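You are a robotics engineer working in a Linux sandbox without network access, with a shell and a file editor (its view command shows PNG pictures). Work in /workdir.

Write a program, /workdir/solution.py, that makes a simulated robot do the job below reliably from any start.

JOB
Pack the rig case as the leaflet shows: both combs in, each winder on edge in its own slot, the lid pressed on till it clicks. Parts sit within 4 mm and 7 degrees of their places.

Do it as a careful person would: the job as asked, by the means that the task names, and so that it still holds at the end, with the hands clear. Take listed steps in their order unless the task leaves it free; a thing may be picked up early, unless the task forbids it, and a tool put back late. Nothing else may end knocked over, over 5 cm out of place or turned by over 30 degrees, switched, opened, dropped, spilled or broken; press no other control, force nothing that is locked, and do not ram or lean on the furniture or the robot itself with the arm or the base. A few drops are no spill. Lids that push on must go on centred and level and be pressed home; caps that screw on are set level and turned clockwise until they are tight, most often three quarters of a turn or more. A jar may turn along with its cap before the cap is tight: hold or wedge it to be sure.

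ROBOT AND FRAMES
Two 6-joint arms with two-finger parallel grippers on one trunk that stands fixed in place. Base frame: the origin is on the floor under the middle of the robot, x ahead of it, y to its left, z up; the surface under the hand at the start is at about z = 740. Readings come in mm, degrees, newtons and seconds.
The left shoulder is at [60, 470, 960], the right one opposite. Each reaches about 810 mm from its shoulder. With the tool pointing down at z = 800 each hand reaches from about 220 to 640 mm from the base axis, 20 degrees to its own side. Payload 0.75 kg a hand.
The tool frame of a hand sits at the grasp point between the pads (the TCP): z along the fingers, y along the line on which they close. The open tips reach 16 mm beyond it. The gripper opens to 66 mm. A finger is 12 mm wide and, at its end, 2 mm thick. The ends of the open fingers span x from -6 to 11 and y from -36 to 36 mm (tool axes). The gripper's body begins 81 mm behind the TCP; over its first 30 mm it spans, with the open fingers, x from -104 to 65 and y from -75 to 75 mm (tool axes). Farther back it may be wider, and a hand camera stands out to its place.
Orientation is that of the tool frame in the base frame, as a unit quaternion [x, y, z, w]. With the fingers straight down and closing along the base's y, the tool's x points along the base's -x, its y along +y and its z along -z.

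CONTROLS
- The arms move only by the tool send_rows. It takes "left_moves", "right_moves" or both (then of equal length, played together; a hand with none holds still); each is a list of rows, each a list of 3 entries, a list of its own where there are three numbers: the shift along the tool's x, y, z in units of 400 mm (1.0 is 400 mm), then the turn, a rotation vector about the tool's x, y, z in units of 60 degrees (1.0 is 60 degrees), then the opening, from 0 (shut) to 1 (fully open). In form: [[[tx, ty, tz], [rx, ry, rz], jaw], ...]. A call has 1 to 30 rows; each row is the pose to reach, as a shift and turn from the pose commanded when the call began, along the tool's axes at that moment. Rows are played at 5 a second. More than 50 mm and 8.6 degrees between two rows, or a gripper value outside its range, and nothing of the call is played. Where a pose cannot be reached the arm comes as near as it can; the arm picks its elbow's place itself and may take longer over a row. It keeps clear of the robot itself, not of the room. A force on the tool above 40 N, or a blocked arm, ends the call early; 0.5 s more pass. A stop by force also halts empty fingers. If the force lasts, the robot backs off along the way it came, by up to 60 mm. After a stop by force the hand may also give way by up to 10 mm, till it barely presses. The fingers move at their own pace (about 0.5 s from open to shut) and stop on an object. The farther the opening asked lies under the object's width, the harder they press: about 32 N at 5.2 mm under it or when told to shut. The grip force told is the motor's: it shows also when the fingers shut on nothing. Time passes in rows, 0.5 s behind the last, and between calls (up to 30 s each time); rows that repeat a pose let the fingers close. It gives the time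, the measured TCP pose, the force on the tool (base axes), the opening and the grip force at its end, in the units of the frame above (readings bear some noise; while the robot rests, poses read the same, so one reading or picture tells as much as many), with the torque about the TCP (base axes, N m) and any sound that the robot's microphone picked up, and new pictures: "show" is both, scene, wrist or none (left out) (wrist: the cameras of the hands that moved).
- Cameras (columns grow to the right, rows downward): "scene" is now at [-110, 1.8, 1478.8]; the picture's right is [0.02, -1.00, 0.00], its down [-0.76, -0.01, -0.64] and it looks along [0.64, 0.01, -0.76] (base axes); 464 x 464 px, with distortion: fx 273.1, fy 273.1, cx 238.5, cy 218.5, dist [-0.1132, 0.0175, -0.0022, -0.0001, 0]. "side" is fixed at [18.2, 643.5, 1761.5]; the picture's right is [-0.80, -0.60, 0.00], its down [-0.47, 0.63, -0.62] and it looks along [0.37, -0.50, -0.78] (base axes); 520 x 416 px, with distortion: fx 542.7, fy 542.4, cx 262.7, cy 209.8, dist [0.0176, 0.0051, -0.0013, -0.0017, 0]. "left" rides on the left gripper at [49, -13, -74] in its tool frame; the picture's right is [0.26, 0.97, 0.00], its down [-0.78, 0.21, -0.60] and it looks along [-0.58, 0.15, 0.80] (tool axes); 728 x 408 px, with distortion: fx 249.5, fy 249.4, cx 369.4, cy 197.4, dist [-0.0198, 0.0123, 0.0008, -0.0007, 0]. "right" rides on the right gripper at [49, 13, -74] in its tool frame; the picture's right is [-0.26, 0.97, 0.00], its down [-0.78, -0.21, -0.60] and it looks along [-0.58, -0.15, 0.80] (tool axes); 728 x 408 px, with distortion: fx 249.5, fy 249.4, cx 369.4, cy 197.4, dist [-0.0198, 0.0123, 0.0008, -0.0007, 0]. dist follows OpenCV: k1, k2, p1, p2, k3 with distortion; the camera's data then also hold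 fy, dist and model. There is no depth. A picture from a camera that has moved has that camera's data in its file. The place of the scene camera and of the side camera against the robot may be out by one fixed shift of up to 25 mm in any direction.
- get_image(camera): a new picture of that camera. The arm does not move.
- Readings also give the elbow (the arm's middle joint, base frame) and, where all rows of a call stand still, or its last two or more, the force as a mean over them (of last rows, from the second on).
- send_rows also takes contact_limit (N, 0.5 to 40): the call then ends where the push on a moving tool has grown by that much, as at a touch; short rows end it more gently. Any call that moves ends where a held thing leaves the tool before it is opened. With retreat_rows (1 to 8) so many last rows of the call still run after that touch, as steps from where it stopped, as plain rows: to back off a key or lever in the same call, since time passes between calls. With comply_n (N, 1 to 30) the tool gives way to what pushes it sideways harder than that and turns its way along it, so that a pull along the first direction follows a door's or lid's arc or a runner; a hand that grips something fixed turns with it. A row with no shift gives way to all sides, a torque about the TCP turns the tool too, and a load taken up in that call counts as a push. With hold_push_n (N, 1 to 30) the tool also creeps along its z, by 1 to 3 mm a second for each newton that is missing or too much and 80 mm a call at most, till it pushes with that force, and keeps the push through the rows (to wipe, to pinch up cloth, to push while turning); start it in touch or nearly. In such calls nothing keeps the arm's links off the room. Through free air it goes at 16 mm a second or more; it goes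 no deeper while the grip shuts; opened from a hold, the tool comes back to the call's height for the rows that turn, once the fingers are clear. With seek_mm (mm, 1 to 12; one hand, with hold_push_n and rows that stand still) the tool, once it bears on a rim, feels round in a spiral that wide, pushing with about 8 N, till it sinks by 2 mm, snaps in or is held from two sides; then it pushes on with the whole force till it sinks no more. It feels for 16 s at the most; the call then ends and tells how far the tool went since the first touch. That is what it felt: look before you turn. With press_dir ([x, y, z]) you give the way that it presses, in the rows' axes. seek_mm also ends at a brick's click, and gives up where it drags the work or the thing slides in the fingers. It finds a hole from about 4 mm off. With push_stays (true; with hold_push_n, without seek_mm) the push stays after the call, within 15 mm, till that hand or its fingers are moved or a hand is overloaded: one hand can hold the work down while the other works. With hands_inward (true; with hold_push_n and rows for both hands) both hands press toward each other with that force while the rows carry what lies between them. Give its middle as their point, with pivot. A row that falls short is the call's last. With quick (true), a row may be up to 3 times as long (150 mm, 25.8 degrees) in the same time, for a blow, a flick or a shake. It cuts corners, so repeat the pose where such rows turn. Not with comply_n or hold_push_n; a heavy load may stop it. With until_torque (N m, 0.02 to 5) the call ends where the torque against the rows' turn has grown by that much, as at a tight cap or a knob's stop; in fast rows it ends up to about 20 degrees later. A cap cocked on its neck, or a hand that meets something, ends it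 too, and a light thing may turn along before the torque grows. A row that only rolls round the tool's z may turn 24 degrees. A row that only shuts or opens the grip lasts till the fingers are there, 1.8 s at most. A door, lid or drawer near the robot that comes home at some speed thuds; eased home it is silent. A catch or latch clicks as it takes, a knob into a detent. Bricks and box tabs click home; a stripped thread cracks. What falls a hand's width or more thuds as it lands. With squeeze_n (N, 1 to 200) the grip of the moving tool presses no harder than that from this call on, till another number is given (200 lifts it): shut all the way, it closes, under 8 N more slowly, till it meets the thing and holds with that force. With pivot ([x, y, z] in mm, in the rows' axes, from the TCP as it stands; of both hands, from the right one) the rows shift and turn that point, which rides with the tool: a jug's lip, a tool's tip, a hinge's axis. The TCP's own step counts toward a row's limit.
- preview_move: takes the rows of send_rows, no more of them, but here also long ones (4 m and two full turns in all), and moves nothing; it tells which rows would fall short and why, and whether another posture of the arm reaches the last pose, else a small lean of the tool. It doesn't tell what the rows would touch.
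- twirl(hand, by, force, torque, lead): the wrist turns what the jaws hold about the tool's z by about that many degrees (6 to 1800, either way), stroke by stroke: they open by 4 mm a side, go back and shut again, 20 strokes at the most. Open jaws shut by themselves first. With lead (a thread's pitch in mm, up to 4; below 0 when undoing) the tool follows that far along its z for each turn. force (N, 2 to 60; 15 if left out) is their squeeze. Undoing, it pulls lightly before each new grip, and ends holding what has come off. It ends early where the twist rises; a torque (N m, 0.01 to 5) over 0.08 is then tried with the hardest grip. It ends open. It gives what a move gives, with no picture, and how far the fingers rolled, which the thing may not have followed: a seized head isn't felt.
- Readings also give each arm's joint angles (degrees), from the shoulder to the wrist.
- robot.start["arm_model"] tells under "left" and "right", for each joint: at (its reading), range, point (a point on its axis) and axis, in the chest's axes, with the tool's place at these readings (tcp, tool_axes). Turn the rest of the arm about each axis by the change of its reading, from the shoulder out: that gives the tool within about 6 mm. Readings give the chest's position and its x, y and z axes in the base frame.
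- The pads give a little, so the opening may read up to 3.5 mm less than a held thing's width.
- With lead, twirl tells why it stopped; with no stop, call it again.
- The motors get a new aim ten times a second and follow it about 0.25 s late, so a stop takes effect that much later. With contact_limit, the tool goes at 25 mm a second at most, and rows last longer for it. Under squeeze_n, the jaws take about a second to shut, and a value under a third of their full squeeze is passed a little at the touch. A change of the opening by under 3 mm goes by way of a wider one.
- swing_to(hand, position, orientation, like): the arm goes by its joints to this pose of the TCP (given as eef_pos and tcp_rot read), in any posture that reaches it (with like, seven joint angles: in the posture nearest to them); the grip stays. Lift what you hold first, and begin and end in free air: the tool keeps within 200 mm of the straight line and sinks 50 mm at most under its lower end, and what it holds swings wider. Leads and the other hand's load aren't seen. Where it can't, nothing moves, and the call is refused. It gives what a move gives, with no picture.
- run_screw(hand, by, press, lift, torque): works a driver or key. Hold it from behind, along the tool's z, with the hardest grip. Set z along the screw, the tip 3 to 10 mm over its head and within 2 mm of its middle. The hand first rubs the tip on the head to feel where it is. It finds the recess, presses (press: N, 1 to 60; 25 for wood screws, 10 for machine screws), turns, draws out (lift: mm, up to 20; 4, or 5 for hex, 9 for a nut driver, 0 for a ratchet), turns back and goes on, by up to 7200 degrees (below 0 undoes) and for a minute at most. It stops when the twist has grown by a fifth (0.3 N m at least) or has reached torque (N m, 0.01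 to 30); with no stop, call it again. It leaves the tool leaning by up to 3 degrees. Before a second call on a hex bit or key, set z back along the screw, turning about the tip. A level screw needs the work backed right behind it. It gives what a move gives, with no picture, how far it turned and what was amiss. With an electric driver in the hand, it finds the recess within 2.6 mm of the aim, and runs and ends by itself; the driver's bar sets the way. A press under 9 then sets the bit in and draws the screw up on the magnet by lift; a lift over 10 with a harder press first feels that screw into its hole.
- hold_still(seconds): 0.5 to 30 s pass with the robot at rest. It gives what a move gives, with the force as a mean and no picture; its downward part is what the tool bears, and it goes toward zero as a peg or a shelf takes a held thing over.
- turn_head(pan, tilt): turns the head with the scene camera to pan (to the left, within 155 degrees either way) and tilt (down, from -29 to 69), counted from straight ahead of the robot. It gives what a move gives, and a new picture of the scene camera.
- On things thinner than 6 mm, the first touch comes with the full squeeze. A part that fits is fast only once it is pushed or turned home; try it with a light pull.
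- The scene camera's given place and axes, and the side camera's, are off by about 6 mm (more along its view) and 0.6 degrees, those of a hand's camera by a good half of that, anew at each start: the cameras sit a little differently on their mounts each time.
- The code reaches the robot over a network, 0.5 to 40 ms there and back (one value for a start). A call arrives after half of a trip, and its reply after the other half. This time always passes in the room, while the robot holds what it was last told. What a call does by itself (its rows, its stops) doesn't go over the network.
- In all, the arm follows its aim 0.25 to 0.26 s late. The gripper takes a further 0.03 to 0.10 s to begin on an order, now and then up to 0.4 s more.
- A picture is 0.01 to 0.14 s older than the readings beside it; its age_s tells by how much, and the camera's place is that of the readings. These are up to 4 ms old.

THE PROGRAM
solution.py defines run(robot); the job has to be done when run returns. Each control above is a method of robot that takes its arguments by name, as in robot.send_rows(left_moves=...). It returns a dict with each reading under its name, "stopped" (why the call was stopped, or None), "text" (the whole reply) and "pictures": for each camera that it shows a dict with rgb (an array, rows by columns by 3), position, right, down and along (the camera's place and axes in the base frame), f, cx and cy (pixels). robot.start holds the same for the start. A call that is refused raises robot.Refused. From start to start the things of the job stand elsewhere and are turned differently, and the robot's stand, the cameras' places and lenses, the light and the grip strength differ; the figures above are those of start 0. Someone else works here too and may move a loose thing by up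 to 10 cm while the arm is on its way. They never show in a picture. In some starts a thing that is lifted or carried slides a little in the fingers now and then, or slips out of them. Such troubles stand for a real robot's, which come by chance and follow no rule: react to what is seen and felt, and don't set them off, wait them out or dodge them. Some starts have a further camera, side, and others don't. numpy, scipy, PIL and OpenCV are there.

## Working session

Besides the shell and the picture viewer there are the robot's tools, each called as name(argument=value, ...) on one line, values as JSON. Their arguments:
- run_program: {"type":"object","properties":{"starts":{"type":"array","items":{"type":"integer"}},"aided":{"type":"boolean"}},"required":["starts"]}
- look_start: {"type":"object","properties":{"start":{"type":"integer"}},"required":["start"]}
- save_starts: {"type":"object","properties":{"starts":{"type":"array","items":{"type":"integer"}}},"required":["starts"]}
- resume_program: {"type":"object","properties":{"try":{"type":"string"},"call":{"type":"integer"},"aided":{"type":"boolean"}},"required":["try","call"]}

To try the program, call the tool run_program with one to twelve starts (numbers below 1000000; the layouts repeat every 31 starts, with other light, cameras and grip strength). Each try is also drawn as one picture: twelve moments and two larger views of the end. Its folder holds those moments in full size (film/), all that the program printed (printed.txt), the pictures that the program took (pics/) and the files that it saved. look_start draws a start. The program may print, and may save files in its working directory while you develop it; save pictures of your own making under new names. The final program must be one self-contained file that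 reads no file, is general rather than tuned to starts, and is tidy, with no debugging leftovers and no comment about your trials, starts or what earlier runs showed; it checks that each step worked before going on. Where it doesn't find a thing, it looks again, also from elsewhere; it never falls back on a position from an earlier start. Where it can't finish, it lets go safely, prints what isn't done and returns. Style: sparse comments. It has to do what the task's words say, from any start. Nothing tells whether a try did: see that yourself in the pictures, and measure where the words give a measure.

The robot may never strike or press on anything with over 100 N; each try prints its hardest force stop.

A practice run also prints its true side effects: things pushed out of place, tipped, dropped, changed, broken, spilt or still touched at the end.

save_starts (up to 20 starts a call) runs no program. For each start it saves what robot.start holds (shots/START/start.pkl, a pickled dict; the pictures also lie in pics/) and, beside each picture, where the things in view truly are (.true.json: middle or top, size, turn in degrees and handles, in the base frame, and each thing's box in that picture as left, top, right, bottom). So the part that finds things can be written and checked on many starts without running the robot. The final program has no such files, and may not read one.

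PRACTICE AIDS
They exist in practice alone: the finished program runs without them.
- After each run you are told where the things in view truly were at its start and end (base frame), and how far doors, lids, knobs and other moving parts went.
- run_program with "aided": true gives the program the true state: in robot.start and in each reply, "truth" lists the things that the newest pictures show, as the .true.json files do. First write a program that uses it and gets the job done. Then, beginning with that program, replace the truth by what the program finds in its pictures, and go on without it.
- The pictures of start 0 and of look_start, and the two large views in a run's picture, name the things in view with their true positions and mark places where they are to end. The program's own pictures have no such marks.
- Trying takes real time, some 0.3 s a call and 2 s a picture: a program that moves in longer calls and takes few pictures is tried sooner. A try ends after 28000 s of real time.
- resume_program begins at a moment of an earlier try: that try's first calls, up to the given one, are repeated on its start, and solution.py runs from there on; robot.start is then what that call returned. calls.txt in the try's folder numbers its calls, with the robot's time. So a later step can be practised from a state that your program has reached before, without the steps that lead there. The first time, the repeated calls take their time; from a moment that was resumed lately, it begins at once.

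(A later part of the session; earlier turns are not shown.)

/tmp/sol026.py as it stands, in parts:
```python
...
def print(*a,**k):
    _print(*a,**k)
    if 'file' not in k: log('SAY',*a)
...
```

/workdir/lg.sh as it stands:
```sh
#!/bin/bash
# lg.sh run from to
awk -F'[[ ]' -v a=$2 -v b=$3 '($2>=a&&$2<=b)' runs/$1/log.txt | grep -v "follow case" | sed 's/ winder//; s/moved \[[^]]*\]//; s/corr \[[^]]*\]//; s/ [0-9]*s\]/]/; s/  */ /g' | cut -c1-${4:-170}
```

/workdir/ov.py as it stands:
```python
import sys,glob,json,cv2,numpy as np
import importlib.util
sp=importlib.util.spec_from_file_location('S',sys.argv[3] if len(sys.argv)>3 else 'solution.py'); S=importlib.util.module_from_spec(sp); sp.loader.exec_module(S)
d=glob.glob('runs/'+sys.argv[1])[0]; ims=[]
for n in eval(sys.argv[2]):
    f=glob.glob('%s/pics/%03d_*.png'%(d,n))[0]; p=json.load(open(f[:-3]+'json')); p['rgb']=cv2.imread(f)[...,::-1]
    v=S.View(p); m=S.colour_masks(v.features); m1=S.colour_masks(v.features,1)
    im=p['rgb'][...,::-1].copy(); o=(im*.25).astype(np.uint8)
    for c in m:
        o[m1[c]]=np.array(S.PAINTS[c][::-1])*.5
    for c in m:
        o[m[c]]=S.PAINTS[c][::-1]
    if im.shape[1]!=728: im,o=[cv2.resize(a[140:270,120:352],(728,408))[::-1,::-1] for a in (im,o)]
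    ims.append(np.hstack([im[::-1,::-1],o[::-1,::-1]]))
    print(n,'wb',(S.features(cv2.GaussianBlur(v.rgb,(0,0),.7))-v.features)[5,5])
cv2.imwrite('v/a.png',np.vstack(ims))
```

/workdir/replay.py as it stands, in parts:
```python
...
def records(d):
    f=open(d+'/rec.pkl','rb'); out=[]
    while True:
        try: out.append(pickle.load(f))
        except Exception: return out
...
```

run_program(starts=[31004,15509,12414,12431,12454,12401,12423,12451])

```text
start 31004: the program ran to its end; ended at 964 s after 621 calls; force stops 0; side effects: none; picture: runs/036_start31004/film.png
truly, at the start (base frame, mm): slotted comb middle [414.0, 101.0, 760.0], turned 0.0 degrees; long red winder middle [524.0, 307.0, 767.0], turned -90.0 degrees; long yellow winder middle [570.0, 307.0, 767.0], turned -90.0 degrees; long blue winder middle [432.0, 307.0, 767.0], turned -90.0 degrees; long orange winder middle [719.0, 286.0, 763.0], turned -162.0 degrees; long green winder middle [384.0, 305.0, 767.0], turned -113.0 degrees; slotted comb middle [414.0, -71.0, 760.0], turned 0.0 degrees; short blue winder middle [687.0, 108.0, 767.0], turned -85.0 degrees; short green winder middle [344.0, 87.0, 745.0], turned 110.0 degrees; short orange winder middle [512.0, 185.0, 767.0], turned -90.0 degrees; short red winder middle [344.0, -140.0, 745.0], turned -70.0 degrees; short yellow winder middle [558.0, 185.0, 767.0], turned -90.0 degrees; case lid middle [502.0, -327.0, 777.0], turned -161.0 degrees; case kit board middle [532.0, -5.0, 750.0], turned -90.0 degrees; rig case middle [557.0, -5.0, 764.0], turned -90.0 degrees
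truly, at the end (base frame, mm): slotted comb middle [557.0, 41.0, 764.0], turned 90.0 degrees; long red winder middle [505.0, 41.0, 774.0], turned -90.0 degrees; long yellow winder middle [532.0, 40.0, 774.0], turned -90.0 degrees; long blue winder middle [557.0, 40.0, 774.0], turned -91.0 degrees; long orange winder middle [583.0, 40.0, 774.0], turned 90.0 degrees; long green winder middle [609.0, 39.0, 774.0], turned 89.0 degrees; slotted comb middle [557.0, -74.0, 764.0], turned -90.0 degrees; short blue winder middle [504.0, -74.0, 774.0], turned -90.0 degrees; short green winder middle [530.0, -74.0, 774.0], turned 90.0 degrees; short orange winder middle [556.0, -74.0, 774.0], turned -90.0 degrees; short red winder middle [582.0, -74.0, 774.0], turned 90.0 degrees; short yellow winder middle [609.0, -75.0, 774.0], turned -90.0 degrees; case lid middle [557.0, -5.0, 796.0], turned 90.0 degrees; red boot sock middle [577.0, 481.0, 743.0], its own corners (two of the hem, then the upper outer ends) [[758.0, 437.0, 746.0], [583.0, 565.0, 741.0], [383.0, 466.0, 742.0], [420.0, 400.0, 746.0]], the middle of its top edge [605.0, 469.0, 742.0], 100% lying open; red boot sock middle [577.0, 544.0, 745.0], its own corners (two of the hem, then the upper outer ends) [[758.0, 500.0, 748.0], [584.0, 628.0, 743.0], [384.0, 528.0, 743.0], [420.0, 465.0, 752.0]], the middle of its top edge [605.0, 533.0, 746.0], 100% lying open
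short red winder: slipped out of the fingers
The case is packed and its lid has clicked.

start 15509: the program ran to its end; ended at 817 s after 543 calls; force stops 0; side effects: none; picture: runs/036_start15509/film.png
truly, at the start (base frame, mm): slotted comb middle [629.0, -66.0, 760.0], turned -9.0 degrees; long red winder middle [474.0, 257.0, 767.0], turned -90.0 degrees; long yellow winder middle [404.0, 0.0, 767.0], turned -85.0 degrees; long blue winder middle [382.0, 257.0, 767.0], turned -90.0 degrees; long orange winder middle [564.0, 311.0, 767.0], turned -7.0 degrees; long green winder middle [428.0, 257.0, 767.0], turned -90.0 degrees; slotted comb middle [300.0, -165.0, 748.0], turned -179.0 degrees; short blue winder middle [298.0, 95.0, 745.0], turned -95.0 degrees; short green winder middle [618.0, 235.0, 767.0], turned 140.0 degrees; short orange winder middle [462.0, 135.0, 767.0], turned -90.0 degrees; short red winder middle [295.0, 252.0, 745.0], turned 72.0 degrees; short yellow winder middle [508.0, 135.0, 767.0], turned -90.0 degrees; case lid middle [495.0, -361.0, 777.0], turned 163.0 degrees; rig case middle [507.0, -55.0, 764.0], turned -90.0 degrees; case kit board middle [482.0, -55.0, 750.0], turned -90.0 degrees; red boot sock middle [527.0, 431.0, 743.0], its own corners (two of the hem, then the upper outer ends) [[708.0, 387.0, 746.0], [533.0, 515.0, 741.0], [333.0, 416.0, 742.0], [370.0, 350.0, 746.0]], the middle of its top edge [555.0, 419.0, 742.0], 100% lying open
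truly, at the end (base frame, mm): slotted comb middle [507.0, -9.0, 764.0], turned -90.0 degrees; long red winder middle [456.0, -10.0, 774.0], turned -90.0 degrees; long yellow winder middle [482.0, -8.0, 774.0], turned -91.0 degrees; long blue winder middle [508.0, -8.0, 774.0], turned -90.0 degrees; long orange winder middle [534.0, -10.0, 774.0], turned -90.0 degrees; long green winder middle [559.0, -9.0, 774.0], turned -90.0 degrees; slotted comb middle [507.0, -124.0, 764.0], turned 90.0 degrees; short blue winder middle [456.0, -124.0, 774.0], turned -90.0 degrees; short green winder middle [481.0, -122.0, 774.0], turned -90.0 degrees; short orange winder middle [507.0, -123.0, 774.0], turned -90.0 degrees; short red winder middle [534.0, -123.0, 774.0], turned -90.0 degrees; short yellow winder middle [559.0, -122.0, 774.0], turned -90.0 degrees; case lid middle [507.0, -54.0, 796.0], turned 90.0 degrees; red boot sock middle [527.0, 494.0, 745.0], its own corners (two of the hem, then the upper outer ends) [[708.0, 450.0, 748.0], [534.0, 578.0, 743.0], [334.0, 478.0, 743.0], [370.0, 415.0, 752.0]], the middle of its top edge [555.0, 483.0, 746.0], 100% lying open; red boot sock middle [527.0, 431.0, 743.0], its own corners (two of the hem, then the upper outer ends) [[708.0, 387.0, 746.0], [533.0, 515.0, 741.0], [333.0, 416.0, 742.0], [370.0, 350.0, 746.0]], the middle of its top edge [555.0, 419.0, 742.0], 100% lying open
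The case is packed and its lid has clicked.

start 12414: the program ran to its end; ended at 781 s after 526 calls; force stops 0; side effects: none; picture: runs/036_start12414/film.png
truly, at the start (base frame, mm): slotted comb middle [364.0, 1.0, 760.0], turned 0.0 degrees; long red winder middle [474.0, 207.0, 767.0], turned -90.0 degrees; long yellow winder middle [520.0, 207.0, 767.0], turned -90.0 degrees; long blue winder middle [348.0, 217.0, 767.0], turned -99.0 degrees; long orange winder middle [566.0, 207.0, 767.0], turned -90.0 degrees; long green winder middle [445.0, 147.0, 767.0], turned 86.0 degrees; slotted comb middle [364.0, -171.0, 760.0], turned 0.0 degrees; short blue winder middle [628.0, 240.0, 767.0], turned 57.0 degrees; short green winder middle [302.0, 107.0, 755.0], turned -84.0 degrees; short orange winder middle [623.0, 71.0, 767.0], turned 90.0 degrees; short red winder middle [416.0, 85.0, 767.0], turned -90.0 degrees; short yellow winder middle [519.0, 50.0, 767.0], turned 175.0 degrees; case lid middle [426.0, -414.0, 777.0], turned -164.0 degrees; case kit board middle [482.0, -105.0, 750.0], turned -90.0 degrees; rig case middle [507.0, -105.0, 764.0], turned -90.0 degrees; red boot sock middle [527.0, 381.0, 743.0], its own corners (two of the hem, then the upper outer ends) [[708.0, 337.0, 746.0], [533.0, 465.0, 741.0], [333.0, 366.0, 742.0], [370.0, 300.0, 746.0]], the middle of its top edge [555.0, 369.0, 742.0], 100% lying open
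truly, at the end (base frame, mm): slotted comb middle [507.0, -59.0, 764.0], turned -90.0 degrees; long red winder middle [455.0, -59.0, 774.0], turned 90.0 degrees; long yellow winder middle [481.0, -60.0, 774.0], turned -90.0 degrees; long blue winder middle [507.0, -59.0, 774.0], turned -90.0 degrees; long orange winder middle [533.0, -59.0, 774.0], turned -90.0 degrees; long green winder middle [559.0, -57.0, 774.0], turned 90.0 degrees; slotted comb middle [507.0, -173.0, 764.0], turned -90.0 degrees; short blue winder middle [455.0, -173.0, 774.0], turned 90.0 degrees; short green winder middle [481.0, -172.0, 774.0], turned -90.0 degrees; short orange winder middle [507.0, -173.0, 774.0], turned 90.0 degrees; short red winder middle [533.0, -172.0, 774.0], turned -90.0 degrees; short yellow winder middle [559.0, -172.0, 774.0], turned 90.0 degrees; case lid middle [508.0, -104.0, 795.0], turned 90.0 degrees; red boot sock middle [527.0, 444.0, 745.0], its own corners (two of the hem, then the upper outer ends) [[708.0, 400.0, 748.0], [534.0, 528.0, 743.0], [334.0, 428.0, 743.0], [370.0, 365.0, 752.0]], the middle of its top edge [555.0, 433.0, 746.0], 100% lying open; red boot sock middle [527.0, 381.0, 743.0], its own corners (two of the hem, then the upper outer ends) [[708.0, 337.0, 746.0], [533.0, 465.0, 741.0], [333.0, 366.0, 742.0], [370.0, 300.0, 746.0]], the middle of its top edge [555.0, 369.0, 742.0], 100% lying open
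comb: not where it was
The case is packed and its lid has clicked.

start 12431: the program ran to its end; ended at 861 s after 573 calls; force stops 0; side effects: none; picture: runs/036_start12431/film.png
truly, at the start (base frame, mm): slotted comb middle [388.0, 126.0, 760.0], turned -19.0 degrees; long red winder middle [524.0, 307.0, 767.0], turned -90.0 degrees; long yellow winder middle [570.0, 307.0, 767.0], turned -90.0 degrees; long blue winder middle [409.0, 284.0, 767.0], turned -81.0 degrees; long orange winder middle [347.0, 313.0, 745.0], turned 99.0 degrees; long green winder middle [478.0, 307.0, 767.0], turned -90.0 degrees; slotted comb middle [414.0, -71.0, 760.0], turned 0.0 degrees; short blue winder middle [678.0, 351.0, 767.0], turned 39.0 degrees; short green winder middle [662.0, 265.0, 767.0], turned -107.0 degrees; short orange winder middle [512.0, 185.0, 767.0], turned -90.0 degrees; short red winder middle [357.0, 2.0, 755.0], turned 92.0 degrees; short yellow winder middle [558.0, 185.0, 767.0], turned -90.0 degrees; case lid middle [539.0, -291.0, 777.0], turned -169.0 degrees; case kit board middle [532.0, -5.0, 750.0], turned -90.0 degrees; rig case middle [557.0, -5.0, 764.0], turned -90.0 degrees
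truly, at the end (base frame, mm): slotted comb middle [557.0, 41.0, 764.0], turned -90.0 degrees; long red winder middle [505.0, 42.0, 774.0], turned -90.0 degrees; long yellow winder middle [531.0, 42.0, 774.0], turned -90.0 degrees; long blue winder middle [557.0, 40.0, 774.0], turned 90.0 degrees; long orange winder middle [583.0, 41.0, 774.0], turned 90.0 degrees; long green winder middle [609.0, 40.0, 774.0], turned -90.0 degrees; slotted comb middle [558.0, -74.0, 764.0], turned -90.0 degrees; short blue winder middle [506.0, -74.0, 774.0], turned -90.0 degrees; short green winder middle [532.0, -73.0, 774.0], turned -90.0 degrees; short orange winder middle [558.0, -74.0, 774.0], turned -90.0 degrees; short red winder middle [584.0, -75.0, 774.0], turned 90.0 degrees; short yellow winder middle [610.0, -73.0, 774.0], turned -90.0 degrees; case lid middle [557.0, -4.0, 796.0], turned -90.0 degrees; red boot sock middle [577.0, 481.0, 743.0], its own corners (two of the hem, then the upper outer ends) [[758.0, 437.0, 746.0], [583.0, 565.0, 741.0], [383.0, 466.0, 742.0], [420.0, 400.0, 746.0]], the middle of its top edge [605.0, 469.0, 742.0], 100% lying open; red boot sock middle [577.0, 544.0, 745.0], its own corners (two of the hem, then the upper outer ends) [[758.0, 500.0, 748.0], [584.0, 628.0, 743.0], [384.0, 528.0, 743.0], [420.0, 465.0, 752.0]], the middle of its top edge [605.0, 533.0, 746.0], 100% lying open
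The case is packed and its lid has clicked.

start 12454: the program ran to its end; ended at 822 s after 538 calls; force stops 0; side effects: none; picture: runs/036_start12454/film.png
truly, at the start (base frame, mm): slotted comb middle [368.0, 73.0, 760.0], turned 4.0 degrees; long red winder middle [474.0, 307.0, 767.0], turned -90.0 degrees; long yellow winder middle [307.0, 83.0, 745.0], turned -90.0 degrees; long blue winder middle [382.0, 307.0, 767.0], turned -90.0 degrees; long orange winder middle [299.0, 284.0, 755.0], turned -85.0 degrees; long green winder middle [428.0, 307.0, 767.0], turned -90.0 degrees; slotted comb middle [349.0, -87.0, 760.0], turned 147.0 degrees; short blue winder middle [628.0, 311.0, 767.0], turned 4.0 degrees; short green winder middle [600.0, 185.0, 767.0], turned -90.0 degrees; short orange winder middle [462.0, 185.0, 767.0], turned -90.0 degrees; short red winder middle [639.0, 215.0, 767.0], turned 91.0 degrees; short yellow winder middle [579.0, 369.0, 767.0], turned 30.0 degrees; case lid middle [446.0, -352.0, 777.0], turned 42.0 degrees; case kit board middle [482.0, -5.0, 750.0], turned -90.0 degrees; rig case middle [507.0, -5.0, 764.0], turned -90.0 degrees
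truly, at the end (base frame, mm): slotted comb middle [508.0, 42.0, 764.0], turned -90.0 degrees; long red winder middle [456.0, 40.0, 774.0], turned -90.0 degrees; long yellow winder middle [482.0, 42.0, 774.0], turned -89.0 degrees; long blue winder middle [508.0, 41.0, 774.0], turned -90.0 degrees; long orange winder middle [534.0, 40.0, 774.0], turned 90.0 degrees; long green winder middle [560.0, 41.0, 774.0], turned -89.0 degrees; slotted comb middle [508.0, -74.0, 764.0], turned -90.0 degrees; short blue winder middle [456.0, -75.0, 774.0], turned -89.0 degrees; short green winder middle [482.0, -75.0, 774.0], turned -90.0 degrees; short orange winder middle [508.0, -74.0, 774.0], turned -90.0 degrees; short red winder middle [534.0, -74.0, 774.0], turned 90.0 degrees; short yellow winder middle [560.0, -73.0, 774.0], turned 90.0 degrees; case lid middle [507.0, -4.0, 796.0], turned -90.0 degrees; red boot sock middle [527.0, 481.0, 743.0], its own corners (two of the hem, then the upper outer ends) [[708.0, 438.0, 746.0], [533.0, 565.0, 741.0], [332.0, 466.0, 742.0], [370.0, 400.0, 746.0]], the middle of its top edge [555.0, 470.0, 742.0], 100% lying open; red boot sock middle [527.0, 544.0, 745.0], its own corners (two of the hem, then the upper outer ends) [[707.0, 501.0, 748.0], [533.0, 628.0, 743.0], [334.0, 528.0, 743.0], [370.0, 465.0, 752.0]], the middle of its top edge [555.0, 534.0, 746.0], 100% lying open
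The case is packed and its lid has clicked.

start 12401: the program ran to its end; ended at 702 s after 481 calls; force stops 0; side effects: none; picture: runs/036_start12401/film.png
truly, at the start (base frame, mm): slotted comb middle [328.0, 117.0, 760.0], turned -168.0 degrees; long red winder middle [474.0, 257.0, 767.0], turned -90.0 degrees; long yellow winder middle [520.0, 257.0, 767.0], turned -90.0 degrees; long blue winder middle [382.0, 257.0, 767.0], turned -90.0 degrees; long orange winder middle [566.0, 257.0, 767.0], turned -90.0 degrees; long green winder middle [428.0, 257.0, 767.0], turned -90.0 degrees; slotted comb middle [327.0, -114.0, 760.0], turned -178.0 degrees; short blue winder middle [627.0, 249.0, 767.0], turned -83.0 degrees; short green winder middle [617.0, 104.0, 767.0], turned 12.0 degrees; short orange winder middle [384.0, 123.0, 767.0], turned -84.0 degrees; short red winder middle [416.0, 135.0, 767.0], turned -90.0 degrees; short yellow winder middle [508.0, 135.0, 767.0], turned -90.0 degrees; case lid middle [564.0, -345.0, 777.0], turned -79.0 degrees; rig case middle [507.0, -55.0, 764.0], turned -90.0 degrees; case kit board middle [482.0, -55.0, 750.0], turned -90.0 degrees
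truly, at the end (base frame, mm): slotted comb middle [508.0, -9.0, 764.0], turned 90.0 degrees; long red winder middle [456.0, -11.0, 774.0], turned -90.0 degrees; long yellow winder middle [482.0, -9.0, 774.0], turned -90.0 degrees; long blue winder middle [508.0, -10.0, 774.0], turned -90.0 degrees; long orange winder middle [534.0, -11.0, 774.0], turned -90.0 degrees; long green winder middle [560.0, -10.0, 774.0], turned -90.0 degrees; slotted comb middle [508.0, -123.0, 764.0], turned 90.0 degrees; short blue winder middle [456.0, -125.0, 774.0], turned -91.0 degrees; short green winder middle [482.0, -124.0, 774.0], turned -92.0 degrees; short orange winder middle [508.0, -122.0, 774.0], turned -91.0 degrees; short red winder middle [534.0, -124.0, 774.0], turned -91.0 degrees; short yellow winder middle [560.0, -122.0, 774.0], turned -90.0 degrees; case lid middle [507.0, -55.0, 796.0], turned 90.0 degrees; red boot sock middle [527.0, 494.0, 745.0], its own corners (two of the hem, then the upper outer ends) [[708.0, 450.0, 748.0], [534.0, 578.0, 743.0], [334.0, 478.0, 743.0], [370.0, 415.0, 752.0]], the middle of its top edge [555.0, 483.0, 746.0], 100% lying open; red boot sock middle [527.0, 431.0, 743.0], its own corners (two of the hem, then the upper outer ends) [[708.0, 387.0, 746.0], [533.0, 515.0, 741.0], [333.0, 416.0, 742.0], [370.0, 350.0, 746.0]], the middle of its top edge [555.0, 419.0, 742.0], 100% lying open
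The case is packed and its lid has clicked.

start 12423: the program ran to its end; ended at 766 s after 507 calls; force stops 0; side effects: none; picture: runs/036_start12423/film.png
truly, at the start (base frame, mm): slotted comb middle [368.0, 73.0, 760.0], turned 4.0 degrees; long red winder middle [474.0, 307.0, 767.0], turned -90.0 degrees; long yellow winder middle [307.0, 83.0, 745.0], turned -90.0 degrees; long blue winder middle [382.0, 307.0, 767.0], turned -90.0 degrees; long orange winder middle [299.0, 284.0, 755.0], turned -85.0 degrees; long green winder middle [428.0, 307.0, 767.0], turned -90.0 degrees; slotted comb middle [349.0, -87.0, 760.0], turned 147.0 degrees; short blue winder middle [628.0, 311.0, 767.0], turned 4.0 degrees; short green winder middle [600.0, 185.0, 767.0], turned -90.0 degrees; short orange winder middle [462.0, 185.0, 767.0], turned -90.0 degrees; short red winder middle [639.0, 215.0, 767.0], turned 91.0 degrees; short yellow winder middle [579.0, 369.0, 767.0], turned 30.0 degrees; case lid middle [446.0, -352.0, 777.0], turned 42.0 degrees; rig case middle [507.0, -5.0, 764.0], turned -90.0 degrees; case kit board middle [482.0, -5.0, 750.0], turned -90.0 degrees; red boot sock middle [527.0, 481.0, 743.0], its own corners (two of the hem, then the upper outer ends) [[708.0, 437.0, 746.0], [533.0, 565.0, 741.0], [333.0, 466.0, 742.0], [370.0, 400.0, 746.0]], the middle of its top edge [555.0, 469.0, 742.0], 100% lying open
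truly, at the end (base frame, mm): slotted comb middle [508.0, 41.0, 764.0], turned -90.0 degrees; long red winder middle [456.0, 41.0, 774.0], turned -90.0 degrees; long yellow winder middle [482.0, 41.0, 774.0], turned -90.0 degrees; long blue winder middle [508.0, 41.0, 774.0], turned -89.0 degrees; long orange winder middle [534.0, 40.0, 774.0], turned 90.0 degrees; long green winder middle [560.0, 39.0, 774.0], turned -90.0 degrees; slotted comb middle [508.0, -73.0, 764.0], turned -90.0 degrees; short blue winder middle [456.0, -73.0, 774.0], turned -90.0 degrees; short green winder middle [482.0, -73.0, 774.0], turned -90.0 degrees; short orange winder middle [508.0, -72.0, 774.0], turned -90.0 degrees; short red winder middle [534.0, -73.0, 774.0], turned 90.0 degrees; short yellow winder middle [560.0, -72.0, 774.0], turned 91.0 degrees; case lid middle [508.0, -4.0, 795.0], turned -90.0 degrees; red boot sock middle [527.0, 481.0, 743.0], its own corners (two of the hem, then the upper outer ends) [[708.0, 437.0, 746.0], [533.0, 565.0, 741.0], [333.0, 466.0, 742.0], [370.0, 400.0, 746.0]], the middle of its top edge [555.0, 469.0, 742.0], 100% lying open; red boot sock middle [527.0, 544.0, 745.0], its own corners (two of the hem, then the upper outer ends) [[708.0, 500.0, 748.0], [534.0, 628.0, 743.0], [334.0, 528.0, 743.0], [370.0, 465.0, 752.0]], the middle of its top edge [555.0, 533.0, 746.0], 100% lying open
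The case is packed and its lid has clicked.

start 12451: the program ran to its end; ended at 793 s after 545 calls; force stops 0; side effects: none; picture: runs/036_start12451/film.png
truly, at the start (base frame, mm): slotted comb middle [364.0, 51.0, 760.0], turned 0.0 degrees; long red winder middle [651.0, 253.0, 766.0], turned 151.0 degrees; long yellow winder middle [520.0, 257.0, 767.0], turned -90.0 degrees; long blue winder middle [382.0, 257.0, 767.0], turned -90.0 degrees; long orange winder middle [566.0, 257.0, 767.0], turned -90.0 degrees; long green winder middle [428.0, 257.0, 767.0], turned -90.0 degrees; slotted comb middle [364.0, -121.0, 760.0], turned 0.0 degrees; short blue winder middle [554.0, 135.0, 767.0], turned -90.0 degrees; short green winder middle [600.0, 135.0, 767.0], turned -90.0 degrees; short orange winder middle [462.0, 135.0, 767.0], turned -90.0 degrees; short red winder middle [313.0, 228.0, 755.0], turned 87.0 degrees; short yellow winder middle [348.0, 163.0, 767.0], turned -175.0 degrees; case lid middle [477.0, -339.0, 777.0], turned 3.0 degrees; case kit board middle [482.0, -55.0, 750.0], turned -90.0 degrees; rig case middle [507.0, -55.0, 764.0], turned -90.0 degrees
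truly, at the end (base frame, mm): slotted comb middle [508.0, -10.0, 764.0], turned -90.0 degrees; long red winder middle [456.0, -10.0, 774.0], turned 90.0 degrees; long yellow winder middle [482.0, -11.0, 774.0], turned -90.0 degrees; long blue winder middle [508.0, -9.0, 774.0], turned -90.0 degrees; long orange winder middle [535.0, -10.0, 774.0], turned -90.0 degrees; long green winder middle [560.0, -10.0, 774.0], turned -90.0 degrees; slotted comb middle [507.0, -124.0, 764.0], turned -90.0 degrees; short blue winder middle [456.0, -123.0, 774.0], turned -90.0 degrees; short green winder middle [482.0, -124.0, 774.0], turned -90.0 degrees; short orange winder middle [508.0, -122.0, 774.0], turned 90.0 degrees; short red winder middle [534.0, -124.0, 774.0], turned 90.0 degrees; short yellow winder middle [560.0, -123.0, 774.0], turned -90.0 degrees; case lid middle [507.0, -55.0, 796.0], turned -90.0 degrees; red boot sock middle [527.0, 494.0, 745.0], its own corners (two of the hem, then the upper outer ends) [[708.0, 450.0, 748.0], [534.0, 578.0, 743.0], [334.0, 478.0, 743.0], [370.0, 415.0, 752.0]], the middle of its top edge [555.0, 483.0, 746.0], 100% lying open; red boot sock middle [527.0, 431.0, 743.0], its own corners (two of the hem, then the upper outer ends) [[708.0, 387.0, 746.0], [533.0, 515.0, 741.0], [333.0, 416.0, 742.0], [370.0, 350.0, 746.0]], the middle of its top edge [555.0, 419.0, 742.0], 100% lying open
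The case is packed and its lid has clicked.
```

```bash
cd /workdir; for d in runs/036*; do echo "== $d"; grep -E "identify" $d/log.txt | awk '$NF<0.66' | sed 's/ *identify//; s/ [0-9]*s\]/]/; s/ winder//' | tr '\n' ';' | cut -c1-700; echo; grep -E "confirm" $d/log.txt | awk '$NF<0.78' | sed 's/ *confirm/ c/; s/ [0-9]*s\]/]/; s/ winder//'| tr '\n' ';' | cut -c1-400; echo; grep -E "UNLOCATED|missing|SAY|leaflet None|follow .* False" $d/log.txt | grep -v "follow case" | cut -c1-70 | head -14; done
```

```text
== runs/036_start12401
[26] lid 0.62;

[432] c long orange 42 0.59;

[32 72s]  missing short yellow winder 31 0
[131 220s] follow comb False 0 0.0 moved [0. -0. 0. 0. 0. 0.] 
[149 245s] follow comb False 25 0.45 moved [0. 0.1 -0. -0. -0. 0. ] 
[151 247s] follow comb False 8 0.27 moved [-0. 0.1 -0. -0. -0. -0. ] 
[156 255s] follow comb False 1 0.12 moved [0. 0.2 -0. -0. -0. -0. ] 
[162 264s] follow comb False 0 0.0 moved [0. 0. 0. 0. 0. 0.] 
[177 286s] follow comb False 0 0.0 moved [0. 0. 0. 0. 0. 0.] 
[179 289s] follow comb False 0 0.0 moved [0. 0. 0. 0. 0. 0.] 
[204 319s] follow comb False 0 0.0 moved [0. 0. 0. 0. 0. 0.] 
[206 322s] follow comb False 0 0.0 moved [0. 0. 0. 0. 0. 0.] 
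[234 355s] follow comb False 0 0.0 moved [0. 0. 0. 0. 0. 0.] 
[236 358s] follow comb False 0 0.0 moved [0. 0. 0. 0. 0. 0.] 
[287 425s] follow comb False 0 0.0 moved [0. 0. 0. 0. 0. 0.] 
[311 454s] follow comb False 20 0.57 moved [0.3 -0.1 -0. 0. -0. -0. ] 
== runs/036_start12414


[60 105s] follow comb False 55 0.28 moved [-0.1 -0. 0. 0. -0. 0. ] 
[60 105s] SAY comb: not where it was
[74 141s]  missing lid 580 105
[174 289s] follow comb False 8 0.24 moved [0.1 -0.5 0. 0. 0. 0.1] 
[200 321s] follow comb False 27 0.5 moved [0.1 0.1 -0. -0. 0. -0. ] 
[210 334s] follow comb False 0 0.0 moved [0. 0. 0. 0. 0. 0.] 
[228 359s] follow comb False 11 0.42 moved [0.2 0. -0. -0. -0. -0. ] 
[260 404s] follow comb False 8 0.5 moved [0. -0.2 0. -0. 0. 0. ] 
[262 406s] follow comb False 0 0.0 moved [0. 0. 0. 0. 0. 0.] 
[314 485s] follow comb False 0 0.0 moved [0. 0. 0. 0. 0. 0.] 
[316 488s] follow comb False 0 0.0 moved [0. 0. 0. 0. 0. 0.] 
[341 518s] follow comb False 19 0.58 moved [0.1 0.1 0. 0. 0. -0. ] 
[389 585s] follow comb False 0 0.0 moved [0. 0. 0. 0. 0. 0.] 
[391 587s] follow comb False 0 0.0 moved [0. 0. 0. 0. 0. 0.] 
== runs/036_start12423

[457] c long orange 48 0.66;[506] c lid 371 0.76;

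[134 221s] follow comb False 9 0.53 moved [0.3 -0.8 0. -0. 0. 0.1] 
[140 230s] follow comb False 0 0.0 moved [0. 0. 0. 0. 0. 0.] 
[157 254s] follow comb False 18 0.5 moved [0.1 -0.3 0. -0. 0. 0. ] 
[159 256s] follow comb False 0 0.0 moved [0. 0. 0. 0. 0. 0.] 
[232 378s] follow comb False 0 0.0 moved [0. 0. 0. 0. 0. 0.] 
[234 380s] follow comb False 0 0.0 moved [0. 0. 0. 0. 0. 0.] 
[283 448s] follow comb False 19 0.73 moved [0.2 0.1 -0. 0. 0. -0. ] 
[333 518s] follow comb False 0 0.0 moved [0. 0. 0. 0. 0. 0.] 
[335 520s] follow comb False 0 0.0 moved [0. 0. 0. 0. 0. 0.] 
[380 584s] follow comb False 4 0.4 moved [0. 0.2 0. -0. 0. -0. ] 
[382 587s] follow comb False 0 0.0 moved [0. 0. 0. 0. 0. 0.] 
[436 668s] follow comb False 17 0.85 moved [0.2 0.1 -0. -0. 0. -0. ] 
[459 694s] follow comb False 0 0.0 moved [0. 0. 0. 0. 0. 0.] 
[462 702s] follow comb False 0 0.0 moved [0. 0. 0. 0. 0. 0.] 
== runs/036_start12431

[516] c long green 75 0.61;[568] c lid 291 0.56;[572] c lid 317 0.71;

[108 181s] follow comb False 21 0.41 moved [-0.3 -0.1 0. 0. 0. 0. ] 
[110 184s] follow comb False 6 0.32 moved [-0. -0.5 0. 0. 0. 0.1] 
[116 193s] follow comb False 0 0.0 moved [0. 0. 0. 0. 0. 0.] 
[128 206s] follow comb False 24 0.44 moved [-0.3 0.5 -0. -0. -0. -0.1]
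[182 293s] follow comb False 17 0.39 moved [0.3 0.2 -0. -0. -0. -0. ] 
[213 337s] follow comb False 5 0.28 moved [0.1 -0.2 0. -0. -0. 0. ] 
[217 344s] follow comb False 0 0.0 moved [0. 0. 0. 0. 0. 0.] 
[241 375s] follow comb False 21 0.5 moved [-0. 0. -0. -0. -0. 0.] 
[266 405s] follow comb False 0 0.0 moved [0. 0. 0. 0. 0. 0.] 
[268 408s] follow comb False 0 0.0 moved [0. 0. 0. 0. 0. 0.] 
[341 504s] follow comb False 26 0.5 moved [0.1 0.8 0. -0. 0. -0.1] 
[343 506s] follow comb False 9 0.69 moved [0.2 0.7 0. -0. 0. -0.1] 
[394 577s] follow comb False 11 0.52 moved [0.1 0.3 0. -0. 0. -0.1] 
[396 579s] follow comb False 0 0.0 moved [0. 0. 0. 0. 0. 0.] 
== runs/036_start12451

[486] c long red 115 0.76;[486] c short blue 82 0.77;[498] c long blue 105 0.69;

[139 211s] follow comb False 27 0.49 moved [0.3 0.2 -0. -0. -0. -0. ] 
[193 278s] follow comb False 14 0.52 moved [-0. -0.2 0. 0. 0. 0. ] 
[195 280s] follow comb False 0 0.0 moved [0. -0.1 0. -0. 0. 0. ] 
[221 313s] follow comb False 7 0.26 moved [0.3 -0.3 0. 0. 0. 0. ] 
[223 316s] follow comb False 0 0.0 moved [0. 0. 0. 0. 0. 0.] 
[273 388s] follow comb False 0 0.0 moved [0. 0. 0. 0. 0. 0.] 
[319 457s] follow comb False 20 0.53 moved [-0. -0.2 -0. 0. -0. 0. ] 
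[321 459s] follow comb False 0 0.0 moved [0. 0. 0. 0. 0. 0.] 
[369 530s] follow comb False 0 0.0 moved [0. 0. 0. 0. 0. 0.] 
[371 532s] follow comb False 0 0.0 moved [0. 0. 0. 0. 0. 0.] 
[421 602s] follow comb False 9 0.47 moved [0.1 -0.2 -0. 0. -0. 0. ] 
[423 604s] follow comb False 0 0.0 moved [0. 0. 0. 0. 0. 0.] 
[471 673s] follow comb False 0 0.0 moved [0. 0. 0. 0. 0. 0.] 
[473 675s] follow comb False 0 0.0 moved [0. 0. 0. 0. 0. 0.] 
== runs/036_start12454

[485] c long orange 60 0.77;[490] c short red 86 0.70;[534] c lid 258 0.55;[537] c lid 334 0.70;

[112 187s] follow comb False 21 0.46 moved [0. -0.1 0. 0. -0. 0. ] 
[138 227s] follow comb False 11 0.33 moved [0. -0.3 0. 0. 0. 0.1] 
[149 240s] follow comb False 0 0.0 moved [0. 0. 0. 0. 0. 0.] 
[166 264s] follow comb False 2 0.2 moved [0.2 -0.3 0. 0. 0. 0. ] 
[168 266s] follow comb False 0 0.0 moved [0. 0. 0. 0. 0. 0.] 
[207 332s] look right UNLOCATED  n 93 share 0.53 corr [1.6 3.4 1.8 -0.
[244 392s] follow comb False 0 0.0 moved [0. 0. 0. 0. 0. 0.] 
[246 395s] follow comb False 0 0.0 moved [0. 0. 0. 0. 0. 0.] 
[351 543s] follow comb False 19 0.68 moved [0. 0.1 0. -0. 0. -0. ] 
[353 546s] follow comb False 0 0.0 moved [0. 0. 0. 0. 0. 0.] 
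[358 554s] follow comb False 0 0.0 moved [0. 0. 0. 0. 0. 0.] 
[403 618s] follow comb False 0 0.0 moved [0. 0. 0. -0. 0. -0.] 
[405 620s] follow comb False 0 0.0 moved [0. 0. 0. 0. 0. 0.] 
[448 676s] follow comb False 15 0.38 moved [0.3 -0.1 -0. 0. 0. 0. ] 
== runs/036_start15509
[28] comb 0.64;[30] comb 0.00;[33] comb 0.00;[37] long orange 0.46;

[503] c long green 110 0.74;

[120 209s] follow comb False 15 0.38 moved [0.1 -0.1 -0. -0. 0. 0. ] 
[150 257s] follow comb False 24 0.46 moved [-0. 0.1 -0. -0. 0. -0. ] 
[152 260s] follow comb False 1 0.08 moved [0. -0.3 0. 0. 0. 0.1] 
[178 292s] follow comb False 0 0.0 moved [0. 0. 0. 0. 0. 0.] 
[180 295s] look left UNLOCATED  n 177 share 0.43 corr [-0.9 0.5 0.4 -0
[180 295s] follow comb False 0 0.0 moved [0. 0. 0. 0. 0. 0.] 
[232 366s] follow comb False 0 0.0 moved [0. 0. 0. 0. 0. 0.] 
[234 369s] look left UNLOCATED  n 125 share 0.51 corr [0.5 -0.6 -0.1 -
[234 369s] follow comb False 0 0.0 moved [0. 0. 0. 0. 0. 0.] 
[285 435s] follow comb False 8 0.53 moved [-0.1 0.4 0. -0. 0. -0. ] 
[326 502s] follow comb False 10 1.0 moved [0.3 -0. 0. -0. 0. -0. ] 
[328 505s] follow comb False 17 0.81 moved [0.2 -0.1 -0. 0. 0. -0. ] 
[375 573s] follow comb False 11 0.44 moved [-0. 0.9 0. -0. 0. -0.2] 
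[377 575s] follow comb False 0 0.0 moved [0. 0. 0. 0. 0. 0.] 
== runs/036_start31004
[135] long orange 0.08;[135] long orange 0.08;[137] long orange 0.00;[140] long orange 0.00;[142] long orange 0.00;[144] long orange 0.00;[147] long orange 0.00;[150] long orange 0.00;[152] long orange 0.00;[156] long orange 0.00;[158] long orange 0.48;[160] long orange 0.65;

[344] c long orange 76 0.73;[552] c long orange 128 0.77;[620] c lid 388 0.73;

[115 207s] follow comb False 2 0.1 moved [0.2 -0.2 0. 0. 0. 0. ] 
[128 221s] follow comb False 0 0.0 moved [0. 0. 0. 0. 0. 0.] 
[131 232s]  missing long red winder 35 0
[133 236s]  missing long orange winder 437 0
[133 236s]  missing short yellow winder 483 218
[204 356s] look left UNLOCATED  n 157 share 0.38 corr [0.5 -2.4 -0. 0.
[204 356s] follow comb False 19 0.44 moved [-0.3 0. 0. 0. 0. 0. ] 
[230 388s] follow comb False 3 0.25 moved [0.1 -0.3 0. 0. 0. 0.1] 
[232 391s] follow comb False 0 0.0 moved [0. 0. 0. 0. 0. 0.] 
[260 424s] follow comb False 0 0.0 moved [0. 0. 0. 0. 0. 0.] 
[262 427s] follow comb False 0 0.0 moved [0. 0. 0. 0. 0. 0.] 
[311 493s] follow comb False 6 0.5 moved [0.3 0.1 -0. 0. -0. 0. ] 
[318 503s] follow comb False 0 0.0 moved [0. 0. 0. 0. 0. 0.] 
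[324 513s] follow comb False 0 0.0 moved [0. 0. 0. 0. 0. 0.] 
```

```bash
cd /workdir && export OMP_NUM_THREADS=1 && ./lg.sh 036_start31004 129 164 120 | grep -v " move \|follow comb"; python3 - <<'E'
from replay import *
d='runs/036_start31004'; L=records(d); nums=sorted({int(os.path.basename(f).split('_')[0]) for f in glob.glob(d+'/pics/*.png')})
M=dict(zip([i for i,(n,k,r) in enumerate(L) if isinstance(r,dict) and r['pictures']],nums))
print({k:v for k,v in M.items() if 130<k<162})
os.system('python3 ov.py 036_start31004 "%s"'%[M[k] for k in (133,135,158,160)])
E
```

```text
[131] look left n 372 share 0.97 w 65.6
[131] follow long orange True 101 0.83 
[131] missing long red 35 0
[133] missing long orange 437 0
[133] missing short yellow 483 218
[135] look left n 656 share 0.78 w 65.6
[135] identify long red 0.74
[135] identify long orange 0.08
[135] identify long orange 0.08
[137] look left n 302 share 0.7 w 65.6
[137] identify long orange 0.00
[140] look right n 291 share 0.85 w 66.0
[140] identify long orange 0.00
[142] look right n 312 share 0.98 w 66.0
[142] identify long orange 0.00
[144] look right n 335 share 0.82 w 66.0
[144] identify long orange 0.00
[147] look left n 618 share 0.82 w 65.6
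[147] identify long orange 0.00
[150] look right n 351 share 0.69 w 66.0
[150] identify long orange 0.00
[152] look right n 609 share 0.73 w 66.0
[152] identify long orange 0.00
[156] look left n 649 share 0.64 w 65.6
[156] identify long orange 0.00
[158] look left n 530 share 0.78 w 65.6
[158] identify long orange 0.48
[160] look left n 622 share 0.89 w 65.6
[160] identify long orange 0.65
[160] identify short yellow 0.77
[160] PLAN long orange at [161.9 290.8 9.6] left home cost 5.5 face 0 pad [-12. 0. 8.] pitch 40.0 skew [-5. 0. 0.] goal 
[162] look left n 359 share 0.96 w 65.6
[162] follow long orange True 112 0.85 
[163] pickmiss 0 [-1.3 -8.3] jaw 25.8 span 9.8
[164] pickmiss 1 [-0.7 -5.8] jaw 25.8 span 9.8
161 wb [0.         0.03298473 0.0710969 ]
163 wb [0.         0.0398984  0.14267302]
189 wb [0.         0.04222202 0.14582968]
191 wb [0.         0.04062128 0.14498854]
{131: 159, 133: 161, 135: 163, 137: 165, 140: 169, 142: 171, 144: 173, 147: 177, 150: 180, 152: 182, 156: 187, 158: 189, 160: 191}
```

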